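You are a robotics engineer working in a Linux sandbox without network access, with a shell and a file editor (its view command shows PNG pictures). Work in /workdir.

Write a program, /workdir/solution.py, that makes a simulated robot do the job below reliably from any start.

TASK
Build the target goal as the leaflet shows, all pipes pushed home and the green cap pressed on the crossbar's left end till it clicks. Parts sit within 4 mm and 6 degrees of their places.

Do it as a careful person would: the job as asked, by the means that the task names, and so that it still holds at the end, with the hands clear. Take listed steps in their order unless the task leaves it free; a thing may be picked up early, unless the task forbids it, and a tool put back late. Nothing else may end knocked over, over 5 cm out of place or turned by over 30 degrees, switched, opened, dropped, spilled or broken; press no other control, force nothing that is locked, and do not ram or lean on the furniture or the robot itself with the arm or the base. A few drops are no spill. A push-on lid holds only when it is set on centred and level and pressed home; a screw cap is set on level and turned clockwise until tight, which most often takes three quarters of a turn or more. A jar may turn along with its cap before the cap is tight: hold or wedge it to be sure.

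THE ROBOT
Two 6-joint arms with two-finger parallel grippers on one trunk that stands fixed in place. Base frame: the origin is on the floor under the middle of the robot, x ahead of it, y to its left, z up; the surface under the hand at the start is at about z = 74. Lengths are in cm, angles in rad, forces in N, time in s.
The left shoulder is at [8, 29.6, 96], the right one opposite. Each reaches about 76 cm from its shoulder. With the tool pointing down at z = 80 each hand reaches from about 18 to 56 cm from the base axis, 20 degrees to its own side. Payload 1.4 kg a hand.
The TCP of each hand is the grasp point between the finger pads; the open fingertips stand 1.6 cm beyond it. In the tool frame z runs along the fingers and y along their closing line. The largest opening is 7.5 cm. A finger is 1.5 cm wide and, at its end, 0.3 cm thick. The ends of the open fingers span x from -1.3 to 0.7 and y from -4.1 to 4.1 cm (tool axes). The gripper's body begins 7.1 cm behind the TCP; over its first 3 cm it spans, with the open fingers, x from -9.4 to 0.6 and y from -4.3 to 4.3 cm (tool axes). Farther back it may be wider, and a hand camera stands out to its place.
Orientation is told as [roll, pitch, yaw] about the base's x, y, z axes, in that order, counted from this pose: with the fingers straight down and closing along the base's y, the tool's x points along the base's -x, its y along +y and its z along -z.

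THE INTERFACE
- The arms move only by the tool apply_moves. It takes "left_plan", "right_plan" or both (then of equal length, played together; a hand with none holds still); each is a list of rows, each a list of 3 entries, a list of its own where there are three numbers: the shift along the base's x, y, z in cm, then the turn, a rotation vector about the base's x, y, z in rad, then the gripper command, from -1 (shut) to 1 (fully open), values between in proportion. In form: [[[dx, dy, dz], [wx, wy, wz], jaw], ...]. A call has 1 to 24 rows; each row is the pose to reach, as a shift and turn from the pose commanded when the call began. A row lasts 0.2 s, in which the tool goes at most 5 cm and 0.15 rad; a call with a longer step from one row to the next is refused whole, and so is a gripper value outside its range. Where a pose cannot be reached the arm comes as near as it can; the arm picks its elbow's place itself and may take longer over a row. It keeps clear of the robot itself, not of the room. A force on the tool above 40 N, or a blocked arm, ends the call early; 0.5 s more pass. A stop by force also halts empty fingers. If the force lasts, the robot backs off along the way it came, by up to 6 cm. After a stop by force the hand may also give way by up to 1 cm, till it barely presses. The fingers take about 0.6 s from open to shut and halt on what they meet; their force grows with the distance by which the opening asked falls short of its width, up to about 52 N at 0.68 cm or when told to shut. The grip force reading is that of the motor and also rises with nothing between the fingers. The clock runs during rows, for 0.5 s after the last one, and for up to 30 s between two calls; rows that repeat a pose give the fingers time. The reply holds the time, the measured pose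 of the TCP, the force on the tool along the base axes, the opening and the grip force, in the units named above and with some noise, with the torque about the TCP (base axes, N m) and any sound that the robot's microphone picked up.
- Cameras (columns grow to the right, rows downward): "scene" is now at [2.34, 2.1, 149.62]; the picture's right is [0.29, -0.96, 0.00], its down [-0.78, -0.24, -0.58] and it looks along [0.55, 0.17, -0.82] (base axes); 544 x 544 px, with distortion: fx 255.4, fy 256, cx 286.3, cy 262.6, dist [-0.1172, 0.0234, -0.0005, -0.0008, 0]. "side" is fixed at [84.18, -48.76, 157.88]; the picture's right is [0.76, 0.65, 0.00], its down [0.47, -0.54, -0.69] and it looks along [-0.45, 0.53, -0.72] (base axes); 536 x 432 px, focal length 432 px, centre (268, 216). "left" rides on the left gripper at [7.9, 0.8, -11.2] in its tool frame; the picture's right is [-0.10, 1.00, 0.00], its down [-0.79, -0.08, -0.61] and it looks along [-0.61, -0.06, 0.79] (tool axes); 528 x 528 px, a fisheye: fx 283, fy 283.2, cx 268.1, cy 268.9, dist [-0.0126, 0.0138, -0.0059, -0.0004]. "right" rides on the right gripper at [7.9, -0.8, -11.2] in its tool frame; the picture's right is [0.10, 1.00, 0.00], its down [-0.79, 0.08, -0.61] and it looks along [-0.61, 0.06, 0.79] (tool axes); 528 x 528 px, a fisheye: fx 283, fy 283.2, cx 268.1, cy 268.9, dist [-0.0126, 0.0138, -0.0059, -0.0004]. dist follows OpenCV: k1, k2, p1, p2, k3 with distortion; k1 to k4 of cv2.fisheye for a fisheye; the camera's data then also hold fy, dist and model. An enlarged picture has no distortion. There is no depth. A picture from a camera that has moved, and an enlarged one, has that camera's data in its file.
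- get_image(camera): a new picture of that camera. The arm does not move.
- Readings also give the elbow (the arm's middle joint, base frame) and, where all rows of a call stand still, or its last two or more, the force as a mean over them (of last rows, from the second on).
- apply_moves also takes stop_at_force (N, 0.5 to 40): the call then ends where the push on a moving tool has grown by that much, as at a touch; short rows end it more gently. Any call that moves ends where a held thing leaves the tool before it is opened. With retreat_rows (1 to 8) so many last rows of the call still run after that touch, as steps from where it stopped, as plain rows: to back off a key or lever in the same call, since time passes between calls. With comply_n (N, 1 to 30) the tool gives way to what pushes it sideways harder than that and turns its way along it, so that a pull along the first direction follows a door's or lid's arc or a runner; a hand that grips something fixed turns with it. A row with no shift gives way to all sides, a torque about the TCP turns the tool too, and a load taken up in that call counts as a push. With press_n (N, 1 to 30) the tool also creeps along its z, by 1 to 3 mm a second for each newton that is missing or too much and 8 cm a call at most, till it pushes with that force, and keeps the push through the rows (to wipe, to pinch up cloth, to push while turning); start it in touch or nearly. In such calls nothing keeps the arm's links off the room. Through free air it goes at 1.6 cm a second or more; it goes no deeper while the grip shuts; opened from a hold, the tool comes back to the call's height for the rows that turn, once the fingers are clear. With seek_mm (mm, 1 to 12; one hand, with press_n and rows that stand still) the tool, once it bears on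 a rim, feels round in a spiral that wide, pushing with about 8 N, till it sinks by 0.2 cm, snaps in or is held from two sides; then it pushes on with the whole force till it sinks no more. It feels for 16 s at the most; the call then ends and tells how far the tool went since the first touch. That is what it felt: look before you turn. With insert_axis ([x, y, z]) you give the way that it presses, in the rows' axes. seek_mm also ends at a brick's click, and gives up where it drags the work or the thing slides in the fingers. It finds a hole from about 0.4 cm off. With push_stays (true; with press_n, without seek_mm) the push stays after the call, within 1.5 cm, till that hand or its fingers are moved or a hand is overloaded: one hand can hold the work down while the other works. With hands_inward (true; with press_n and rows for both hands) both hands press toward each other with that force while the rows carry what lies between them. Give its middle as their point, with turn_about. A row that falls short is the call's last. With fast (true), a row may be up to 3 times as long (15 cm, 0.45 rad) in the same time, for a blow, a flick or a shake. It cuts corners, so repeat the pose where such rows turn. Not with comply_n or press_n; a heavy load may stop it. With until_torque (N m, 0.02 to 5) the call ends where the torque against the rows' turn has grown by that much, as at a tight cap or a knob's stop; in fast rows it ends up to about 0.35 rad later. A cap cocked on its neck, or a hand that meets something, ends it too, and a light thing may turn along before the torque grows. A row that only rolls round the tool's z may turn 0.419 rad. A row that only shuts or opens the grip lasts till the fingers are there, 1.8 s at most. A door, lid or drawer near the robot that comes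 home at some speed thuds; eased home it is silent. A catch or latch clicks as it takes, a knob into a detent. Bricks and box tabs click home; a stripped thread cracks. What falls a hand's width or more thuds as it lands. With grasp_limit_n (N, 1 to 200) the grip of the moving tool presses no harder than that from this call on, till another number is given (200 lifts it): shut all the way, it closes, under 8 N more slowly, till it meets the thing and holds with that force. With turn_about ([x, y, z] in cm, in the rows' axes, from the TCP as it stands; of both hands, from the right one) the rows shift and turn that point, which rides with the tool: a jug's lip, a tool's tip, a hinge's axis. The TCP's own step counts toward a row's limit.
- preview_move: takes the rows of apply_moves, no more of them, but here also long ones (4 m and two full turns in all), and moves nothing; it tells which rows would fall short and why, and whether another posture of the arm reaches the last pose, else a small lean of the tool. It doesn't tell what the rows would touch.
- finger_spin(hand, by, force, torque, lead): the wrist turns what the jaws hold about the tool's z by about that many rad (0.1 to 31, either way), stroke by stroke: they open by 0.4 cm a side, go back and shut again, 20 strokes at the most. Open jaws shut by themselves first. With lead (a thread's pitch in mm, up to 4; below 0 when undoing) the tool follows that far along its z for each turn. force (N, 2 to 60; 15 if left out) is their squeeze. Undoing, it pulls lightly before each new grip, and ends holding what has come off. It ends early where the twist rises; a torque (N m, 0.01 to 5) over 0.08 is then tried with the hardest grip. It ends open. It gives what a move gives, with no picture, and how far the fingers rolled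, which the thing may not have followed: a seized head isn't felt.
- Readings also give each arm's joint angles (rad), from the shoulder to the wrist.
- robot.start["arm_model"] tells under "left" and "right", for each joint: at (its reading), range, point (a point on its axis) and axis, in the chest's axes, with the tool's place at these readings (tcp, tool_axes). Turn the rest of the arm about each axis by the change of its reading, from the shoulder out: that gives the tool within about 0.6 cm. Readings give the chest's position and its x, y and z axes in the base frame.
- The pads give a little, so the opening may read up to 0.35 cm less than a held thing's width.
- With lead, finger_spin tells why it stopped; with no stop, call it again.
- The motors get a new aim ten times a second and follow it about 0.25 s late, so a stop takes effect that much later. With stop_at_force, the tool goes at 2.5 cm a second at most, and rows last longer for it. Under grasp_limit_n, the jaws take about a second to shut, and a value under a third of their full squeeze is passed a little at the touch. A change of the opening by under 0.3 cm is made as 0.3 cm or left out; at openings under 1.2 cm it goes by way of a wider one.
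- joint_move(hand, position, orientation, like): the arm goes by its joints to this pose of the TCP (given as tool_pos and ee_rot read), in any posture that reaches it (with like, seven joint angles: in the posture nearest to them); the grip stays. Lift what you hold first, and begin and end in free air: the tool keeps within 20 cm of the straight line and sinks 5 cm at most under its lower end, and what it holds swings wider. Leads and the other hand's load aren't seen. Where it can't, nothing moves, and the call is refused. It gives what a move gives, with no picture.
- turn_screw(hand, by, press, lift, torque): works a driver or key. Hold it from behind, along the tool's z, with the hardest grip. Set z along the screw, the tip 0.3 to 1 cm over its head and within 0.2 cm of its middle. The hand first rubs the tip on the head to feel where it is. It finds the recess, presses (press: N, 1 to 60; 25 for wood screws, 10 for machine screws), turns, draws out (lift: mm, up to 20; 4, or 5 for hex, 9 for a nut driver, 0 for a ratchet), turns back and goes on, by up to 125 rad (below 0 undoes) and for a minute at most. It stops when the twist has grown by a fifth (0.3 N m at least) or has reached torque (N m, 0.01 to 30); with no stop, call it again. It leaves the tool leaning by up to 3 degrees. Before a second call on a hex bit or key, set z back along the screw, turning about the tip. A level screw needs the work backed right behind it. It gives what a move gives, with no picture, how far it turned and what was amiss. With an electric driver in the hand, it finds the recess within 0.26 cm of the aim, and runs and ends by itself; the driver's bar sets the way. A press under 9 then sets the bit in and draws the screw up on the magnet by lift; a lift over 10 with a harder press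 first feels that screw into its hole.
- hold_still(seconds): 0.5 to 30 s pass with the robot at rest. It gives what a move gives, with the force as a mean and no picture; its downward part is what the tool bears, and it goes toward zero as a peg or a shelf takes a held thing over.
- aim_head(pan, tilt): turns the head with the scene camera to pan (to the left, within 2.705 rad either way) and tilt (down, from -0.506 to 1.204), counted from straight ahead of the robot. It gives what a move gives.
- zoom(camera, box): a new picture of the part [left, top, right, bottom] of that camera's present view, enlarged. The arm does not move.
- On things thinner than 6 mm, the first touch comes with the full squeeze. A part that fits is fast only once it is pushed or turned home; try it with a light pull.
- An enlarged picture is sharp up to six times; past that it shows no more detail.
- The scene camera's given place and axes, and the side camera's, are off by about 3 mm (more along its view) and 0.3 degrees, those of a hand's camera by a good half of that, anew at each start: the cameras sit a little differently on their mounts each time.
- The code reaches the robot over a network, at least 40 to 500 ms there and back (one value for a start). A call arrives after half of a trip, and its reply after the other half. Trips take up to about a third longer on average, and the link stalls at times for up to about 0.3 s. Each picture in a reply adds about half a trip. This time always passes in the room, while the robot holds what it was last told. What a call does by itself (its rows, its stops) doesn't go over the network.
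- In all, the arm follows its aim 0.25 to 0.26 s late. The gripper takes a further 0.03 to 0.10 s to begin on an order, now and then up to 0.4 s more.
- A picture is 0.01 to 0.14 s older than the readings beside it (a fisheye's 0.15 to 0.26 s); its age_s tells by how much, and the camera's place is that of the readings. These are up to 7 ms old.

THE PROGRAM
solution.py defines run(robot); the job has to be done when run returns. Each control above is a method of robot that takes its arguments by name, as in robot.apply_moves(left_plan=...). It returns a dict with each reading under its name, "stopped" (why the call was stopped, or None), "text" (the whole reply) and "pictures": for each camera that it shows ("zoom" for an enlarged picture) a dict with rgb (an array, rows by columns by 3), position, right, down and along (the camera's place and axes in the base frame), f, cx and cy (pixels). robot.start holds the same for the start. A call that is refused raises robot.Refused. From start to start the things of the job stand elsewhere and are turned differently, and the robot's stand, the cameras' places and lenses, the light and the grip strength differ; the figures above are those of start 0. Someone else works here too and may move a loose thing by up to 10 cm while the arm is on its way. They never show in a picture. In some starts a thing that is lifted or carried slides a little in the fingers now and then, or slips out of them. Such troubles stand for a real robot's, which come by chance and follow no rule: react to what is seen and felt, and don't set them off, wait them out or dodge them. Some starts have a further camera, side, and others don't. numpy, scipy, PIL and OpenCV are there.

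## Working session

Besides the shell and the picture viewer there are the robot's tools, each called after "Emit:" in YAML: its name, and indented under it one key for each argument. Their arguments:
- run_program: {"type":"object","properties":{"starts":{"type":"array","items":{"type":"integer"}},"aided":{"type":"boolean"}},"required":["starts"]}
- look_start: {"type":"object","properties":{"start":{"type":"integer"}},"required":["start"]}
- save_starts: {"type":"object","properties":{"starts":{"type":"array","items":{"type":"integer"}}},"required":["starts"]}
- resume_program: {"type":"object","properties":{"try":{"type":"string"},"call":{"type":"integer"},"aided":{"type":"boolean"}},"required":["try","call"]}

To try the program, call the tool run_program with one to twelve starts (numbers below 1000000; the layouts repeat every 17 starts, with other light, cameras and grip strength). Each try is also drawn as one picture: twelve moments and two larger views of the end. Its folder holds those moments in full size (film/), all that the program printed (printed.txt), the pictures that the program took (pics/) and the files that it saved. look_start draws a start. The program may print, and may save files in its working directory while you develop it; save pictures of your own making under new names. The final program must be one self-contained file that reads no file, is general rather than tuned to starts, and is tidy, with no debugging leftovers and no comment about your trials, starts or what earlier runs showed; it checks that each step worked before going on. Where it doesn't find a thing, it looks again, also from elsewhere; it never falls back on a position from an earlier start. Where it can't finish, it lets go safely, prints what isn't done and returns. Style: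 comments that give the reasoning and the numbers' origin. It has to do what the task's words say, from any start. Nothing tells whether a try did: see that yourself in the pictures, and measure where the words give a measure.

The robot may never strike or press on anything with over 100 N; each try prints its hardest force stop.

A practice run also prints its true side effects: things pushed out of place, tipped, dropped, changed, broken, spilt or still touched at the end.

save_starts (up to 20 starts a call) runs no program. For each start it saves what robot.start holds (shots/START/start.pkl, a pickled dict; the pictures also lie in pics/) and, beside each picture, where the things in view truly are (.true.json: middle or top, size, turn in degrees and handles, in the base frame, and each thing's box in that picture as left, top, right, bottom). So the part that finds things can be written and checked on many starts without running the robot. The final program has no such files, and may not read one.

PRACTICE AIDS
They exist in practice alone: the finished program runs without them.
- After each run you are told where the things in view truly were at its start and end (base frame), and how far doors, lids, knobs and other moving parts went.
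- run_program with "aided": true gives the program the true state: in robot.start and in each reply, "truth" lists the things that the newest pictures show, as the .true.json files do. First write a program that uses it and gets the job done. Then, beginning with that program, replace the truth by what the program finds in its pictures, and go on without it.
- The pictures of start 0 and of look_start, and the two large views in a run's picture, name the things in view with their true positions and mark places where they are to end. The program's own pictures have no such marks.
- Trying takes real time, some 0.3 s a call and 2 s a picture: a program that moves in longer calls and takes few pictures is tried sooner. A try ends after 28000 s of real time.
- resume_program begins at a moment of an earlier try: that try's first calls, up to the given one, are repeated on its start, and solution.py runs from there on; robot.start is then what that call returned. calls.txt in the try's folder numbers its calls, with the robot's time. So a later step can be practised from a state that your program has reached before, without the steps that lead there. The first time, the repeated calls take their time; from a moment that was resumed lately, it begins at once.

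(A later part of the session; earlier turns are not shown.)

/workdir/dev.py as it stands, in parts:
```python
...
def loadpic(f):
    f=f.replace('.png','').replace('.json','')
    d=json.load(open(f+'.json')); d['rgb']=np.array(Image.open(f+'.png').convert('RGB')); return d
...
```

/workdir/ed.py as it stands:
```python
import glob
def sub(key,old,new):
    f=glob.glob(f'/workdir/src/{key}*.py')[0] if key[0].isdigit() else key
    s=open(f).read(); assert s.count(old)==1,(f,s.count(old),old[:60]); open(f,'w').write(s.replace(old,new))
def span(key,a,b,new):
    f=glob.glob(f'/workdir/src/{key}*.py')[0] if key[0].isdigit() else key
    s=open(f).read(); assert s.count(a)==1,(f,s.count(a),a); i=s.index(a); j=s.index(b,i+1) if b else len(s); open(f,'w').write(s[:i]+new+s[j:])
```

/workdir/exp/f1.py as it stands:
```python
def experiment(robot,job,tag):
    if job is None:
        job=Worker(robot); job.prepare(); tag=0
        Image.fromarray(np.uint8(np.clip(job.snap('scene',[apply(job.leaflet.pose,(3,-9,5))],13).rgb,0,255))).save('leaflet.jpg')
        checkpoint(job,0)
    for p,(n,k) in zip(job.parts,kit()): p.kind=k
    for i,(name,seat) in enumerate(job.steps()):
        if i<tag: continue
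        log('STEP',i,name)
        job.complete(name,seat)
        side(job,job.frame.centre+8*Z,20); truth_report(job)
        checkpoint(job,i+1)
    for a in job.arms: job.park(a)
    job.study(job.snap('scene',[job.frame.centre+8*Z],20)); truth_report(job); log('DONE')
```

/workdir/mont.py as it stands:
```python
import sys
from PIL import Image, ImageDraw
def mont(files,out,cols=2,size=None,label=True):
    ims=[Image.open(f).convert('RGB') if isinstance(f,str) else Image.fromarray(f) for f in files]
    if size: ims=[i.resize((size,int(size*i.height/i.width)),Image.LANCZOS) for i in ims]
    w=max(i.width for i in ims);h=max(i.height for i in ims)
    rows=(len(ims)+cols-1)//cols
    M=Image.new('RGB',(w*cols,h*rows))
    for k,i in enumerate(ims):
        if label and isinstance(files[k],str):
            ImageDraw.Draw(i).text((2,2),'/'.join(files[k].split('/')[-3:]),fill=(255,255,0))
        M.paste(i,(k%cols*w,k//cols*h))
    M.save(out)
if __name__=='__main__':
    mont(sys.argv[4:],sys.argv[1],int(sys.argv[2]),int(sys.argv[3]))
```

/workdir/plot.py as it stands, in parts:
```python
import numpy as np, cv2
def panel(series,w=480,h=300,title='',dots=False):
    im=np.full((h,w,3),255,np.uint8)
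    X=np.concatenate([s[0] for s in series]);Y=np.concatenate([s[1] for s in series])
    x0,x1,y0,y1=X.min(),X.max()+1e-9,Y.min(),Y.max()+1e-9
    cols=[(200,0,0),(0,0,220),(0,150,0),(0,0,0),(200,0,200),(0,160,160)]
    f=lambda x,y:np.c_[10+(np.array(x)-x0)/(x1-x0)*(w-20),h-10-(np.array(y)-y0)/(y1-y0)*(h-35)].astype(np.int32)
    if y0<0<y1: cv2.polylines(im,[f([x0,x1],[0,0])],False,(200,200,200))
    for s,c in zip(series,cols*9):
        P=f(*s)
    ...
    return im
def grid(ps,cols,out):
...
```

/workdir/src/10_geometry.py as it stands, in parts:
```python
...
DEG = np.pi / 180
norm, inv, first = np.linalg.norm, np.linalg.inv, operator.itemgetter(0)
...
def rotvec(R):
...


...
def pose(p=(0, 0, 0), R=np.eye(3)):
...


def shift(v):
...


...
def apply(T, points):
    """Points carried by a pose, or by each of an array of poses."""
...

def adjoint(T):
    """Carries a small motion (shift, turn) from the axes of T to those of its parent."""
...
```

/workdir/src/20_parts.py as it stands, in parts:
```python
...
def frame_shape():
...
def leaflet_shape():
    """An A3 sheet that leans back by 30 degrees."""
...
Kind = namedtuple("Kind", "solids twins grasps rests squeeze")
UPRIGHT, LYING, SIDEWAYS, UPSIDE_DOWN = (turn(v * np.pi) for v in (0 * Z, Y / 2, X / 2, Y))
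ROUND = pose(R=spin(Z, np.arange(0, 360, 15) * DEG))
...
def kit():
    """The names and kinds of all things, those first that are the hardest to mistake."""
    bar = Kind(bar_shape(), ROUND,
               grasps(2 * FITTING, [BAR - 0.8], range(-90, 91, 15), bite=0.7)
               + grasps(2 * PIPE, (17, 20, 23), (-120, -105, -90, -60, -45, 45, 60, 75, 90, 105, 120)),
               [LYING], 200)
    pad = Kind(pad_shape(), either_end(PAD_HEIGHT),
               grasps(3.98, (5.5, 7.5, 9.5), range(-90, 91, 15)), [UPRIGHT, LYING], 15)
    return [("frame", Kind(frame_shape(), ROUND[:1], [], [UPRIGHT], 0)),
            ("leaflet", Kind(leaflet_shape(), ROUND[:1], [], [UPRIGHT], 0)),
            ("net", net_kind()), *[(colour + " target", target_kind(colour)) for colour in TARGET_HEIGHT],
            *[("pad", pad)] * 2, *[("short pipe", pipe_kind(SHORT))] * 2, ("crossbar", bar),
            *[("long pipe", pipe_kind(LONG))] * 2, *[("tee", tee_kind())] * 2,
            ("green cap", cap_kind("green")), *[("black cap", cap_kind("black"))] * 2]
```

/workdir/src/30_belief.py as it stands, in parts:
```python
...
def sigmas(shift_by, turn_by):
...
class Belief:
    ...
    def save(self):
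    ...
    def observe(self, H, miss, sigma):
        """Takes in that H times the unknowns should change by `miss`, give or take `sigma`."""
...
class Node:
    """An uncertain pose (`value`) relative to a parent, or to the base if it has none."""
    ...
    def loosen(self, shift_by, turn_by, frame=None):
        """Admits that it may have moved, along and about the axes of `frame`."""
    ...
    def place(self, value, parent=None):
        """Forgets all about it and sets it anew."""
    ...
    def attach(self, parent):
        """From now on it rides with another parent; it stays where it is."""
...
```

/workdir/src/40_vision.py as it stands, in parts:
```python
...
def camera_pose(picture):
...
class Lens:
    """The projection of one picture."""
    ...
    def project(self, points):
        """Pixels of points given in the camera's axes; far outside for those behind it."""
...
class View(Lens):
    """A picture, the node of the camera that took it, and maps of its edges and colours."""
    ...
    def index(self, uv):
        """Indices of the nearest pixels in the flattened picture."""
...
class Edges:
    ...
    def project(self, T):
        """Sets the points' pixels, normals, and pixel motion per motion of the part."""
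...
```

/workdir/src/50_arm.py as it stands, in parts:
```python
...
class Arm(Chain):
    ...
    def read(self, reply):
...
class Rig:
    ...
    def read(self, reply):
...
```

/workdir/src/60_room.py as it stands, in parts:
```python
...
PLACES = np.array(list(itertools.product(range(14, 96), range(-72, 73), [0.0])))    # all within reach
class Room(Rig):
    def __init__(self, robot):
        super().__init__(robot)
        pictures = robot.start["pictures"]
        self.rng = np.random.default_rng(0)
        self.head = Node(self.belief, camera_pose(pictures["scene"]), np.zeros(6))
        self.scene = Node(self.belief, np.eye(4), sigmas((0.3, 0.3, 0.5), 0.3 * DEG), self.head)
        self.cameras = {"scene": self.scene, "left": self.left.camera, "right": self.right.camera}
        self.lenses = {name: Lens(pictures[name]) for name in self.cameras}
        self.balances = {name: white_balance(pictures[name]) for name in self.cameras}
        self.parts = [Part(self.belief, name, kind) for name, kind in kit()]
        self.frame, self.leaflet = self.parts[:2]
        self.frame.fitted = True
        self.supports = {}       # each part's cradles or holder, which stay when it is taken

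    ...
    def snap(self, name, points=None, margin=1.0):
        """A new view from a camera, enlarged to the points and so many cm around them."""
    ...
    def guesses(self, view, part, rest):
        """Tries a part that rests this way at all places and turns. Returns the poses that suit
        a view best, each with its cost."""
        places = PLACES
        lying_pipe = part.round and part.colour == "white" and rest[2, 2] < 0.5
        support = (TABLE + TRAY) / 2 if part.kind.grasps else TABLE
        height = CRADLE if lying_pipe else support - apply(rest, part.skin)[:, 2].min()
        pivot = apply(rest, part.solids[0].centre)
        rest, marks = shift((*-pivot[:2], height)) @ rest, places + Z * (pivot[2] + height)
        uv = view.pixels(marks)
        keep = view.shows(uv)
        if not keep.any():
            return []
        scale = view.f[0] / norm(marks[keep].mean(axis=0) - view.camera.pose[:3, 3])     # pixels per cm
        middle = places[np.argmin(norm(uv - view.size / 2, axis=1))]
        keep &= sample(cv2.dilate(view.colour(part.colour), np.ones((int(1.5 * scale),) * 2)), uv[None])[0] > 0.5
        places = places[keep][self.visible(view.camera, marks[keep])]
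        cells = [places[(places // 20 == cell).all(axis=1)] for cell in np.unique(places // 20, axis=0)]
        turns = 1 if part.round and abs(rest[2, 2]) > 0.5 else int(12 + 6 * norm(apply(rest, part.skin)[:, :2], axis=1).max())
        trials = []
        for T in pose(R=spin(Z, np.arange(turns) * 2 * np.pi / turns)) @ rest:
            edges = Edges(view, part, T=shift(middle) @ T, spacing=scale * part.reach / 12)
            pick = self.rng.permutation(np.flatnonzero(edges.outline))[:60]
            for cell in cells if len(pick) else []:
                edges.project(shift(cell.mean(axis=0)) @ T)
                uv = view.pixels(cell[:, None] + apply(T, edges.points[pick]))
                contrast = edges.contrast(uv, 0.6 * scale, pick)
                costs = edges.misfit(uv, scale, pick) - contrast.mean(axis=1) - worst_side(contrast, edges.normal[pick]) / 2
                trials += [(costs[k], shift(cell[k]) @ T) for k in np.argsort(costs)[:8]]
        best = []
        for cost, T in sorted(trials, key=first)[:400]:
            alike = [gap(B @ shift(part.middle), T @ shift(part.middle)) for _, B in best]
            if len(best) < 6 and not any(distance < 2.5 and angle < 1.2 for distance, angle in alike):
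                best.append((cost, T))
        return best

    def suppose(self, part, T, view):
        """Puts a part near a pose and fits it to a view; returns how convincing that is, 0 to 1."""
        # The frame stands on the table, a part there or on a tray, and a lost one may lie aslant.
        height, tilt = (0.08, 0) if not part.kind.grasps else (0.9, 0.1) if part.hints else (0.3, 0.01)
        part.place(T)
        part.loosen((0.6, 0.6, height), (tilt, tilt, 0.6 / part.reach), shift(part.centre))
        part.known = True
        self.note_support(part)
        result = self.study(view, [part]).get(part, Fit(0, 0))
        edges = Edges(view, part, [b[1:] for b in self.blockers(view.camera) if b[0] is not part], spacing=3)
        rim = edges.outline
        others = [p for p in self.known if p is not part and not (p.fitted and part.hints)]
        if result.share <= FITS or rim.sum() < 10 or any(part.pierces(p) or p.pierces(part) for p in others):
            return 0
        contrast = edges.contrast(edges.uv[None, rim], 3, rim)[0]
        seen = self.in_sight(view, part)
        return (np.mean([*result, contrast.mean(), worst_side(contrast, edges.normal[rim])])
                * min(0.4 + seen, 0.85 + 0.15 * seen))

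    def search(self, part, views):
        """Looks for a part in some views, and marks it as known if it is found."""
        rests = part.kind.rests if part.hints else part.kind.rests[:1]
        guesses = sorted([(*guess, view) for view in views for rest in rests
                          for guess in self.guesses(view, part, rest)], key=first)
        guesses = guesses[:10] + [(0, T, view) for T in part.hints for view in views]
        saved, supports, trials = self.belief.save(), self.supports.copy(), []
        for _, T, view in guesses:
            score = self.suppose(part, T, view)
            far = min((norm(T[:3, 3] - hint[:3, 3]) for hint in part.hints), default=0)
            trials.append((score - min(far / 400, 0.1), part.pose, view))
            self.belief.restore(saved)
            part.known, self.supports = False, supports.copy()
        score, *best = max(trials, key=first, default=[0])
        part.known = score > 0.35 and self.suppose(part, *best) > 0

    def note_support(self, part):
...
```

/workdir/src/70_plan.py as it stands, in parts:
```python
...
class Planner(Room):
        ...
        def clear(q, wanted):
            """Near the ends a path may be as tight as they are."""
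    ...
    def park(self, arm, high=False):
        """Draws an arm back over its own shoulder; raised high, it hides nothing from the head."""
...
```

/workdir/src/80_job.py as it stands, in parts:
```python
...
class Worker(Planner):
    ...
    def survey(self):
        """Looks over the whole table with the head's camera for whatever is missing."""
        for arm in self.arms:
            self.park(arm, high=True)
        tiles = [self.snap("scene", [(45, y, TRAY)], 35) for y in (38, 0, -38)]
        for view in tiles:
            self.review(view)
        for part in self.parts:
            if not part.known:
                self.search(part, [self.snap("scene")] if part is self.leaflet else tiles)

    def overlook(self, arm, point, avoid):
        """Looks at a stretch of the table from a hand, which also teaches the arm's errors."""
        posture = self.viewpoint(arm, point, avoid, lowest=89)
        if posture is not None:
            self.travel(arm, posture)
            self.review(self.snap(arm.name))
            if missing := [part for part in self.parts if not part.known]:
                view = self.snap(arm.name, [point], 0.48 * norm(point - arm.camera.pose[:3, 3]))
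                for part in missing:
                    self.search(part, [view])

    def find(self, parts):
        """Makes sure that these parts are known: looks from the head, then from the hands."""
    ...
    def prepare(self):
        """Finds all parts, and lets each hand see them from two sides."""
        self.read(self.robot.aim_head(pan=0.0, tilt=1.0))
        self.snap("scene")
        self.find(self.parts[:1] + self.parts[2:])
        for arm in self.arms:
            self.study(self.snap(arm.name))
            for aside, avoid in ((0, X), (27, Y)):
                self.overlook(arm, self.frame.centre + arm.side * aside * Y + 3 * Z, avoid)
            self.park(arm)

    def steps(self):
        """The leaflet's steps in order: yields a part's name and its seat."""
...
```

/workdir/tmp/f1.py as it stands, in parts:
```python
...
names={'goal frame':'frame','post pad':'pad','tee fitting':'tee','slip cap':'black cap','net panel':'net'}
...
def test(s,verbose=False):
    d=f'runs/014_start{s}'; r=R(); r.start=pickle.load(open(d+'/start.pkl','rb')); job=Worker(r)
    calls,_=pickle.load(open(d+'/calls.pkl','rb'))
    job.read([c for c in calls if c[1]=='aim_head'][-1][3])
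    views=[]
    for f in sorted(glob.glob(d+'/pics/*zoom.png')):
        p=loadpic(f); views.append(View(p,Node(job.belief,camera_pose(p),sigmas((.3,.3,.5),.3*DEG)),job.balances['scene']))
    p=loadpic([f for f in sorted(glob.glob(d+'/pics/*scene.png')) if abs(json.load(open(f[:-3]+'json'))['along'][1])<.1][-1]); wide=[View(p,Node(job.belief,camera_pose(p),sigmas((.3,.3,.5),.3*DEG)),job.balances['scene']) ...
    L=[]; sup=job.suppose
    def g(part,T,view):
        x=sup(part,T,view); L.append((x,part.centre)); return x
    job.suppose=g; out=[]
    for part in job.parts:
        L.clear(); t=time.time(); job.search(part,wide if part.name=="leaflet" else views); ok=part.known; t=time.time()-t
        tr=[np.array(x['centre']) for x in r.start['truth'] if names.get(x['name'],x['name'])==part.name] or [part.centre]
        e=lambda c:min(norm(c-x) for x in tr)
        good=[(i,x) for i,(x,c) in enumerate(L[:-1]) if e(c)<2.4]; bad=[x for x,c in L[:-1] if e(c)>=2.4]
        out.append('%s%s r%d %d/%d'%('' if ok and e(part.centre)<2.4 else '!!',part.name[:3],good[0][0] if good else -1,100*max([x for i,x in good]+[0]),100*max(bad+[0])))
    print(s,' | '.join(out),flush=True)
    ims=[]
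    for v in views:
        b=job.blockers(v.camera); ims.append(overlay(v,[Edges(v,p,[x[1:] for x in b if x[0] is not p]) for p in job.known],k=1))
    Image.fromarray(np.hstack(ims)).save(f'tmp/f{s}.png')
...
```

```bash
cd /workdir && python3 - <<'E'
from ed import *
sub('60','''        places = PLACES
        lying_pipe''','''        lying_pipe''')
sub('60','''places + Z * (pivot[2] + height)''','''PLACES + Z * (pivot[2] + height)''')
sub('60','''middle = places[np.argmin(''','''middle = PLACES[np.argmin(''')
sub('60','''places = places[keep][self''','''places = PLACES[keep][self''')
sub('60','''    def search(self, part, views):
        """Looks for a part in some views, and marks it as known if it is found."""''','''    def search(self, part, views, least):
        """Looks for a part in some views, and marks it as known if it scores at least so much."""''')
sub('60','''        part.known = score > 0.35 and self.suppose(part, *best) > 0
''','''        part.known = score > least and self.suppose(part, *best) > 0

    def search_all(self, parts, views):
        """Clear finds are taken first, so that a short pipe isn't seen in a piece of a longer one."""
        for least, part in itertools.product((0.58, 0.35), parts):
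            if not part.known:
                self.search(part, views, least)
''')
sub('60','len(best) < 6 and','len(best) < 8 and')
sub('60','guesses[:10]','guesses[:12]')
sub('80','''        for part in self.parts:
            if not part.known:
                self.search(part, [self.snap("scene")] if part is self.leaflet else tiles)
''','''        self.search_all(self.pieces, tiles)
        self.search_all([self.leaflet], [self.snap("scene")])
''')
sub('80','''            if missing := [part for part in self.parts if not part.known]:
                view = self.snap(arm.name, [point], 0.48 * norm(point - arm.camera.pose[:3, 3]))
                for part in missing:
                    self.search(part, [view])
''','''            if not all(part.known for part in self.pieces):
                distance = norm(point - arm.camera.pose[:3, 3])
                self.search_all(self.pieces, [self.snap(arm.name, [point], 0.48 * distance)])
''')
sub('80','''        self.find(self.parts[:1] + self.parts[2:])
''','''        self.find(self.pieces)
''')
sub('80','''                self.overlook(arm, self.frame.centre + arm.side * aside * Y + 3 * Z, avoid)
            self.park(arm)
''','''                self.overlook(arm, self.frame.centre + arm.side * aside * Y + 3 * Z, avoid)
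            self.park(arm)
        self.find(self.pieces)
''')
sub('60','''        self.frame, self.leaflet = self.parts[:2]
''','''        self.leaflet, *self.pieces = self.parts
        self.frame = self.pieces[0]
''')
sub('20','''    return [("frame", Kind(frame_shape(), ROUND[:1], [], [UPRIGHT], 0)),
            ("leaflet", Kind(leaflet_shape(), ROUND[:1], [], [UPRIGHT], 0)),''','''    return [("leaflet", Kind(leaflet_shape(), ROUND[:1], [], [UPRIGHT], 0)),
            ("frame", Kind(frame_shape(), ROUND[:1], [], [UPRIGHT], 0)),''')
span('tmp/f1.py','    for part in job.parts:','    print(s,','''    se=job.search; res={}
    def h(part,views,least):
        L.clear(); se(part,views,least); ok=part.known
        tr=[np.array(x['centre']) for x in r.start['truth'] if names.get(x['name'],x['name'])==part.name] or [part.centre]
        e=lambda c:min(norm(c-x) for x in tr)
        LL=L[:-1] if ok else L
        good=[(i,x) for i,(x,c) in enumerate(LL) if e(c)<2.4]; bad=[x for x,c in LL if e(c)>=2.4]
        res[part]=('%s%s%s r%d %d/%d'%('' if ok and e(part.centre)<2.4 else '!!','*' if least<.5 else '',part.name[:3],good[0][0] if good else -1,100*max([x for i,x in good]+[0]),100*max(bad+[0])))
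    job.search=h; t=time.time(); job.search_all(job.pieces,views); job.search_all([job.leaflet],wide); out=list(res.values())+['%.0fs'%(time.time()-t)]
''')
E
ls runs | grep 014; (python3 - 17 20 21 22 24 < tmp/f1.py > tmp/o1.txt 2>&1 &  python3 - 28 29 30 32 33 < tmp/f1.py > tmp/o2.txt 2>&1; wait); cat tmp/o1.txt tmp/o2.txt
```

```text
014_start17
014_start20
014_start21
014_start22
014_start24
014_start28
014_start29
014_start30
014_start32
014_start33
17 fra r0 73/0 | *net r0 57/36 | *yel r0 51/0 | *blu r0 42/0 | *ora r0 57/0 | !!pad r0 94/95 | !!*pad r1 54/67 | sho r10 74/56 | !!sho r1 0/58 | cro r1 78/52 | lon r0 71/69 | lon r0 70/69 | *tee r0 55/27 | *tee r0 51/35 | gre r0 93/29 | bla r9 80/60 | bla r10 60/58 | lea r0 90/40 | 80s
20 fra r0 70/0 | net r0 71/40 | *yel r0 49/0 | *blu r0 45/0 | *ora r0 43/0 | pad r0 95/40 | pad r0 94/0 | sho r0 79/55 | sho r2 77/52 | cro r3 84/41 | lon r0 76/38 | lon r0 72/41 | *tee r0 39/37 | *tee r1 41/37 | gre r0 93/29 | bla r0 93/42 | bla r0 93/39 | lea r0 80/31 | 69s
21 fra r0 73/0 | net r0 77/34 | yel r0 59/0 | *blu r0 51/0 | *ora r0 51/0 | pad r0 95/95 | pad r0 94/0 | sho r0 79/53 | sho r1 68/53 | cro r0 81/50 | lon r0 74/46 | lon r0 59/46 | *tee r0 40/29 | *tee r5 38/28 | gre r0 93/0 | bla r0 93/37 | bla r0 93/36 | lea r0 91/31 | 71s
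22 fra r0 72/0 | net r0 84/42 | *yel r0 53/0 | *blu r0 50/0 | *ora r0 54/0 | pad r0 95/0 | pad r0 94/0 | sho r1 75/54 | sho r9 73/53 | cro r0 77/50 | lon r0 65/44 | lon r0 60/43 | *tee r0 38/30 | *tee r0 42/28 | gre r0 84/0 | bla r0 94/42 | bla r0 93/42 | lea r0 89/28 | 76s
24 fra r0 73/0 | net r0 80/29 | *yel r0 56/0 | blu r0 68/0 | *ora r0 54/0 | pad r0 71/35 | pad r0 87/87 | sho r0 84/60 | sho r0 82/54 | cro r0 85/68 | lon r0 77/0 | lon r0 78/41 | *tee r0 48/33 | *tee r1 49/30 | gre r0 92/0 | bla r0 94/42 | bla r0 93/43 | lea r0 94/33 | 71s
28 fra r0 73/0 | net r0 83/28 | *yel r0 55/0 | blu r0 63/0 | *ora r0 52/0 | pad r0 95/31 | pad r0 94/0 | sho r0 70/52 | sho r0 69/52 | cro r0 79/64 | lon r0 61/39 | *lon r0 56/40 | *tee r0 44/32 | *tee r0 48/33 | gre r0 94/26 | bla r0 94/44 | bla r0 94/36 | lea r0 89/29 | 83s
29 fra r0 73/0 | net r0 82/36 | yel r0 64/0 | blu r0 63/0 | *ora r0 54/0 | *pad r8 49/0 | !!*pad r-1 0/0 | sho r0 80/57 | sho r0 69/55 | cro r0 82/49 | lon r0 75/47 | lon r0 75/50 | tee r0 67/41 | tee r0 63/39 | gre r0 89/0 | bla r0 93/40 | bla r0 93/40 | lea r0 89/42 | 64s
30 fra r0 73/0 | net r0 83/0 | *yel r0 56/0 | *blu r0 54/0 | *ora r0 51/0 | pad r0 95/95 | pad r0 94/0 | sho r1 83/54 | sho r8 81/54 | cro r0 82/51 | lon r0 76/43 | lon r4 67/39 | *tee r0 50/24 | *tee r0 46/28 | gre r0 94/27 | bla r0 94/35 | bla r0 92/35 | lea r0 92/29 | 70s
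32 fra r0 72/0 | net r0 87/41 | *yel r0 53/0 | *blu r0 53/0 | *ora r0 48/0 | pad r0 95/39 | pad r0 95/40 | sho r0 76/53 | sho r0 67/53 | cro r0 81/56 | lon r4 73/0 | lon r6 72/33 | *tee r0 47/33 | *tee r0 46/33 | gre r0 91/31 | bla r0 94/35 | bla r0 94/38 | lea r0 92/29 | 73s
33 fra r0 72/0 | net r0 80/45 | *yel r0 56/0 | *blu r0 57/0 | *ora r0 51/0 | pad r0 94/95 | pad r0 93/92 | sho r0 77/53 | sho r0 73/53 | cro r0 84/50 | lon r0 65/42 | lon r0 61/42 | *tee r0 46/34 | *tee r2 48/38 | gre r0 93/32 | bla r0 94/45 | bla r0 93/45 | lea r0 91/40 | 71s
```

View /workdir/tmp/f17.png

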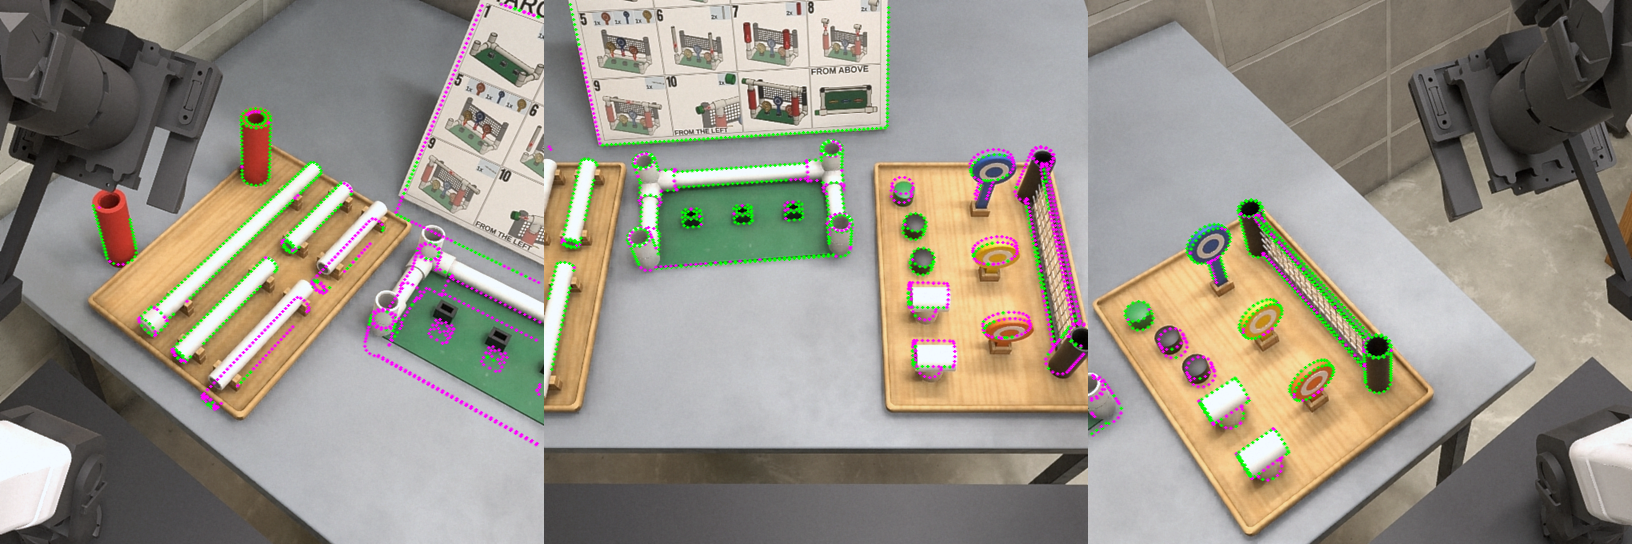

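```bash
cd /workdir && python3 - <<'E'
from dev import *
for s in (17,20):
    d=f'runs/014_start{s}'; st=pickle.load(open(d+'/start.pkl','rb'))
    print({k:v for k,v in st['pictures']['scene'].items() if k!='rgb'})
    calls,_=pickle.load(open(d+'/calls.pkl','rb'))
    print([c[2] for c in calls if c[1]=='zoom'])
    ims=[]
    for f in sorted(glob.glob(d+'/pics/*zoom.png')):
        p=loadpic(f); print({k:v for k,v in p.items() if k!='rgb'})
        im=p['rgb'].copy()
        for t in st['truth']:
            u=Lens(p).project(apply(inv(camera_pose(p)),np.array([t['centre']])))[0]
            if abs(u).max()<2000: cv2.circle(im,tuple(u.astype(int).tolist()),3,(255,0,255),-1)
        ims.append(im)
    if s==17: Image.fromarray(np.hstack(ims)).save('tmp/a.png')
E
```

```text
{'position': array([  1.13,   1.42, 148.26]), 'right': array([ 0.239, -0.971,  0.   ]), 'down': array([-0.889, -0.219, -0.401]), 'along': array([ 0.389,  0.096, -0.916]), 'f': 330.2, 'cx': 286.3, 'cy': 262.6, 'fy': 330.8, 'dist': array([-0.117,  0.023, -0.001, -0.001,  0.   ]), 'model': 'radial', 'age_s': 0.022}
[{'camera': 'scene', 'box': [175, 151, 415, 391]}, {'camera': 'scene', 'box': [155, 135, 415, 395]}, {'camera': 'scene', 'box': [154, 151, 394, 391]}]
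{'position': [1.2, 4.73, 149.91], 'right': [0.6314, -0.7755, 0.0], 'down': [-0.6136, -0.4996, -0.6114], 'along': [0.4741, 0.386, -0.7913], 'f': 723.0, 'cx': 251.3, 'cy': 252.1, 'age_s': 0.027}
{'position': [2.14, -0.0, 149.04], 'right': [-0.0009, -1.0, 0.0], 'down': [-0.86, 0.0007, -0.5103], 'along': [0.5103, -0.0004, -0.86], 'f': 664.9, 'cx': 274.4, 'cy': 266.4, 'age_s': 0.044}
{'position': [1.18, -4.73, 149.89], 'right': [-0.6342, -0.7731, 0.0], 'down': [-0.6126, 0.5025, -0.61], 'along': [0.4716, -0.3869, -0.7924], 'f': 723.0, 'cx': 300.3, 'cy': 252.0, 'age_s': 0.024}
{'position': array([  1.91,  -0.68, 148.84]), 'right': array([-0.104, -0.995,  0.   ]), 'down': array([-0.87 ,  0.091, -0.484]), 'along': array([ 0.482, -0.05 , -0.875]), 'f': 258.5, 'cx': 286.3, 'cy': 262.6, 'fy': 259.0, 'dist': array([-0.117,  0.023, -0.001, -0.001,  0.   ]), 'model': 'radial', 'age_s': 0.017}
[{'camera': 'scene', 'box': [199, 177, 387, 365]}, {'camera': 'scene', 'box': [183, 161, 387, 365]}, {'camera': 'scene', 'box': [183, 174, 371, 362]}]
{'position': [1.21, 4.74, 149.95], 'right': [0.6323, -0.7747, 0.0], 'down': [-0.6108, -0.4984, -0.6152], 'along': [0.4767, 0.389, -0.7883], 'f': 722.2, 'cx': 251.5, 'cy': 246.6, 'age_s': 0.043}
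{'position': [2.12, -0.01, 149.02], 'right': [-0.0006, -1.0, 0.0], 'down': [-0.8618, 0.0005, -0.5073], 'along': [0.5073, -0.0003, -0.8618], 'f': 663.6, 'cx': 275.2, 'cy': 270.5, 'age_s': 0.042}
{'position': [1.17, -4.73, 149.89], 'right': [-0.633, -0.7741, 0.0], 'down': [-0.614, 0.5021, -0.609], 'along': [0.4715, -0.3855, -0.7932], 'f': 722.9, 'cx': 299.3, 'cy': 255.5, 'age_s': 0.048}
```

View /workdir/tmp/a.png

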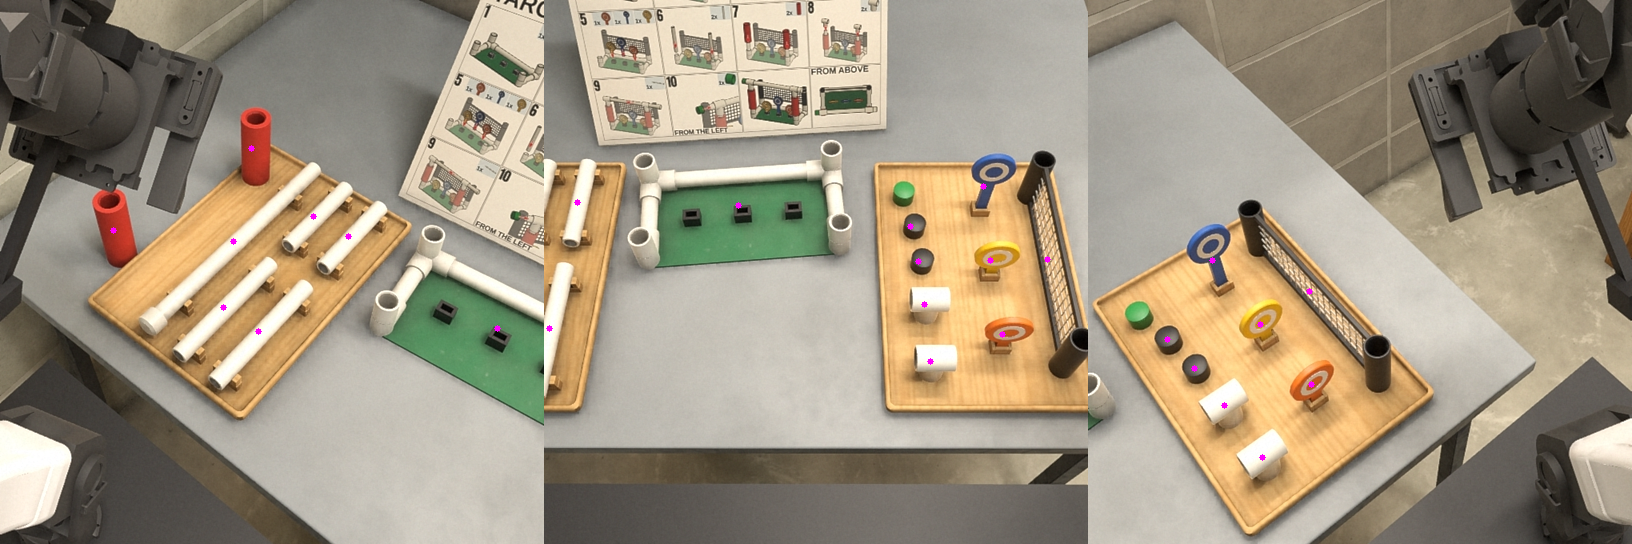

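```bash
cd /workdir && python3 - <<'E'
from dev import *
class R: pass
d=f'runs/014_start17'; r=R(); r.start=pickle.load(open(d+'/start.pkl','rb')); job=Worker(r)
calls,_=pickle.load(open(d+'/calls.pkl','rb'))
job.read([c for c in calls if c[1]=='aim_head'][-1][3])
views=[]
for f in sorted(glob.glob(d+'/pics/*zoom.png')):
    p=loadpic(f); views.append(View(p,Node(job.belief,camera_pose(p),sigmas((.3,.3,.5),.3*DEG)),job.balances['scene']))
c0=[v.camera.pose for v in views]
print([(t['centre'],t['size']) for t in r.start['truth'] if 'pad' in t['name']])
sup=job.suppose
def g(part,T,view):
    x=sup(part,T,view); D=inv(c0[views.index(view)])@view.camera.pose
    if x: print(part.name,'%.2f'%x,T[:3,3],part.pose[:3,3],D[:3,3],rotvec(D[:3,:3])/DEG)
    return x
job.suppose=g
for p in job.parts:
    if p.name=='pad': job.search(p,views,.35)
E
```

```text
[([35.1, 54.7, 79.5], [4.0, 4.0, 11.0]), ([56.9, 49.9, 80.1], [4.0, 4.0, 11.0])]
pad 0.93 [58.  50.  74.3] [57.857 49.982 74.292] [ 0.023 -0.028  0.031] [0.066 0.007 0.031]
pad 0.58 [35.  54.  74.3] [35.118 54.194 74.311] [ 0.022  0.048 -0.065] [-0.086 -0.001  0.01 ]
pad 0.60 [37.  57.  74.3] [36.356 56.044 74.065] [-0.082 -0.364 -0.037] [ 0.562 -0.166  0.13 ]
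pad 0.95 [60.  52.  74.3] [59.245 51.291 74.118] [-0.016 -0.313  0.046] [ 0.578 -0.051  0.01 ]
pad 0.91 [55.  48.  74.3] [55.904 48.617 74.513] [-0.02   0.347  0.012] [-0.581 -0.06   0.018]
pad 0.54 [33.  51.  74.3] [33.919 52.422 74.539] [ 0.136  0.466 -0.145] [-0.715  0.15  -0.094]
pad 0.30 [63.  54.  74.3] [62.142 53.408 74.092] [ 0.022 -0.332 -0.006] [0.605 0.026 0.01 ]
pad 0.94 [59.245 51.291 74.118] [58.761 50.84  74.017] [-0.01  -0.191  0.057] [ 0.354 -0.029  0.004]
pad 0.58 [36.  55.  74.3] [35.948 55.091 74.297] [ 0.011 -0.201  0.046] [ 0.335 -0.027  0.027]
pad 0.65 [38.  58.  74.3] [37.018 56.703 73.997] [-0.061 -0.401  0.198] [ 0.65  -0.124  0.178]
pad 0.56 [34.  52.  74.3] [35.1   53.8   74.692] [ 0.11   0.083 -0.08 ] [-0.002  0.067 -0.127]
pad 0.29 [54.  47.  74.3] [55.077 47.896 74.555] [-0.01  -0.012 -0.083] [ 0.087 -0.023  0.001]
pad 0.57 [37.018 56.703 73.997] [36.477 55.924 73.81 ] [-0.046 -0.321  0.115] [ 0.517 -0.088  0.101]
```

```bash
cd /workdir && python3 - <<'E'
from ed import *
span('60','''        # The frame stands on the table, a part there''','''        part.known = True
''','''        part.place(inv(view.camera.pose) @ T, view.camera)     # a guess shares its camera's errors
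        part.attach(None)
        part.loosen((0.6, 0.6, 3), (0.3, 0.3, 0.6 / part.reach), shift(part.centre))
        # Height and tilt: the frame stands on the table, a part there or on a tray, and a lost one
        # may lie aslant on something.
        height, tilt = (0.08, 1e-4) if not part.kind.grasps else (0.9, 0.1) if part.hints else (0.3, 0.01)
        motion = adjoint(shift(-part.centre)) @ part.motion()
        self.belief.observe(motion[2:5], np.zeros(3), (height, tilt, tilt))
''')
E
(python3 - 17 20 21 22 24 < tmp/f1.py > tmp/o1.txt 2>&1 &  python3 - 28 29 30 32 33 < tmp/f1.py > tmp/o2.txt 2>&1; wait); cat tmp/o1.txt tmp/o2.txt
```

```text
17 fra r0 73/0 | *net r0 57/37 | *yel r0 51/0 | *blu r0 43/0 | *ora r0 55/0 | pad r0 94/94 | pad r0 63/0 | sho r0 74/55 | sho r0 73/55 | cro r2 81/50 | lon r0 71/39 | lon r0 70/39 | *tee r0 55/0 | *tee r0 50/36 | gre r0 93/29 | bla r7 79/51 | bla r9 65/50 | lea r0 90/40 | 76s
20 fra r0 69/0 | net r0 71/43 | *yel r0 49/0 | *blu r0 40/0 | *ora r0 43/0 | pad r0 95/0 | pad r0 94/0 | sho r0 78/53 | sho r0 77/53 | cro r0 83/50 | lon r0 75/39 | lon r0 66/38 | *tee r0 44/37 | !!*tee r-1 0/37 | gre r0 93/32 | bla r0 93/42 | bla r0 93/42 | lea r0 80/34 | 65s
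21 fra r0 73/0 | net r0 76/32 | yel r0 61/0 | *blu r0 51/0 | *ora r0 48/0 | pad r0 95/95 | pad r0 95/0 | sho r0 80/54 | sho r0 73/54 | cro r0 81/50 | lon r0 74/40 | lon r0 58/40 | *tee r0 41/34 | *tee r3 37/35 | gre r0 93/0 | bla r0 93/38 | bla r0 94/36 | lea r0 91/30 | 74s
22 fra r0 72/0 | net r0 85/47 | *yel r0 53/0 | *blu r0 50/0 | *ora r0 52/0 | pad r0 95/0 | pad r0 95/0 | sho r0 76/52 | *sho r0 72/44 | cro r0 80/61 | lon r0 67/39 | lon r4 60/39 | *tee r2 38/28 | !!*tee r0 32/31 | gre r0 84/0 | bla r0 94/42 | bla r0 93/42 | lea r0 90/32 | 79s
24 fra r0 72/0 | net r0 81/0 | *yel r0 51/0 | blu r0 63/0 | *ora r0 56/0 | pad r0 71/30 | pad r0 88/42 | sho r0 83/60 | sho r0 83/59 | cro r0 85/50 | lon r0 78/39 | lon r0 76/42 | *tee r0 49/28 | *tee r1 47/31 | gre r0 93/28 | bla r0 94/40 | bla r0 93/40 | lea r0 93/66 | 69s
28 fra r0 74/0 | net r0 83/0 | *yel r0 55/0 | blu r0 62/0 | *ora r0 52/0 | pad r0 95/0 | pad r0 95/0 | sho r0 67/53 | sho r0 65/53 | cro r0 77/65 | lon r0 61/40 | lon r4 59/40 | *tee r0 45/30 | *tee r2 39/36 | gre r0 94/0 | bla r0 94/37 | bla r0 94/38 | lea r0 89/32 | 71s
29 fra r0 73/0 | net r0 82/29 | yel r0 63/0 | blu r0 63/0 | *ora r0 55/0 | *pad r0 39/0 | !!*pad r-1 0/0 | sho r0 79/55 | sho r0 69/55 | cro r0 82/49 | lon r0 75/0 | lon r4 75/37 | tee r0 67/39 | tee r0 63/39 | gre r0 89/26 | bla r0 93/38 | bla r0 93/40 | lea r0 89/41 | 61s
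30 fra r0 73/0 | net r0 82/29 | *yel r0 57/0 | *blu r0 51/0 | *ora r0 51/0 | pad r0 95/0 | pad r0 94/0 | sho r1 83/54 | sho r1 76/54 | cro r0 82/66 | lon r0 70/39 | lon r0 69/62 | *tee r0 50/22 | *tee r0 46/30 | gre r0 94/28 | bla r0 94/35 | bla r0 92/36 | lea r0 91/33 | 71s
32 fra r0 73/0 | net r0 87/41 | *yel r0 53/0 | *blu r0 53/0 | *ora r0 48/0 | pad r0 95/0 | pad r0 95/22 | sho r0 76/53 | !!*sho r-1 0/54 | cro r0 84/51 | lon r1 73/49 | !!*lon r-1 0/36 | *tee r0 48/21 | *tee r0 46/30 | gre r0 91/33 | bla r0 94/38 | bla r0 94/38 | lea r0 89/32 | 86s
33 fra r0 71/0 | net r0 80/54 | *yel r0 53/0 | *blu r0 57/0 | *ora r0 51/0 | pad r0 95/41 | pad r0 93/28 | sho r0 78/53 | sho r0 73/53 | cro r0 84/50 | lon r0 62/0 | lon r0 60/42 | *tee r0 50/40 | *tee r0 46/41 | gre r0 93/32 | bla r0 94/45 | bla r0 93/45 | lea r0 89/32 | 71s
```

```bash
cd /workdir && python3 -c "
from PIL import Image
import numpy as np
Image.fromarray(np.vstack([np.array(Image.open(f'tmp/f{s}.png')) for s in (32,20)])).save('tmp/a.png')"
```

```text
(no output)
```

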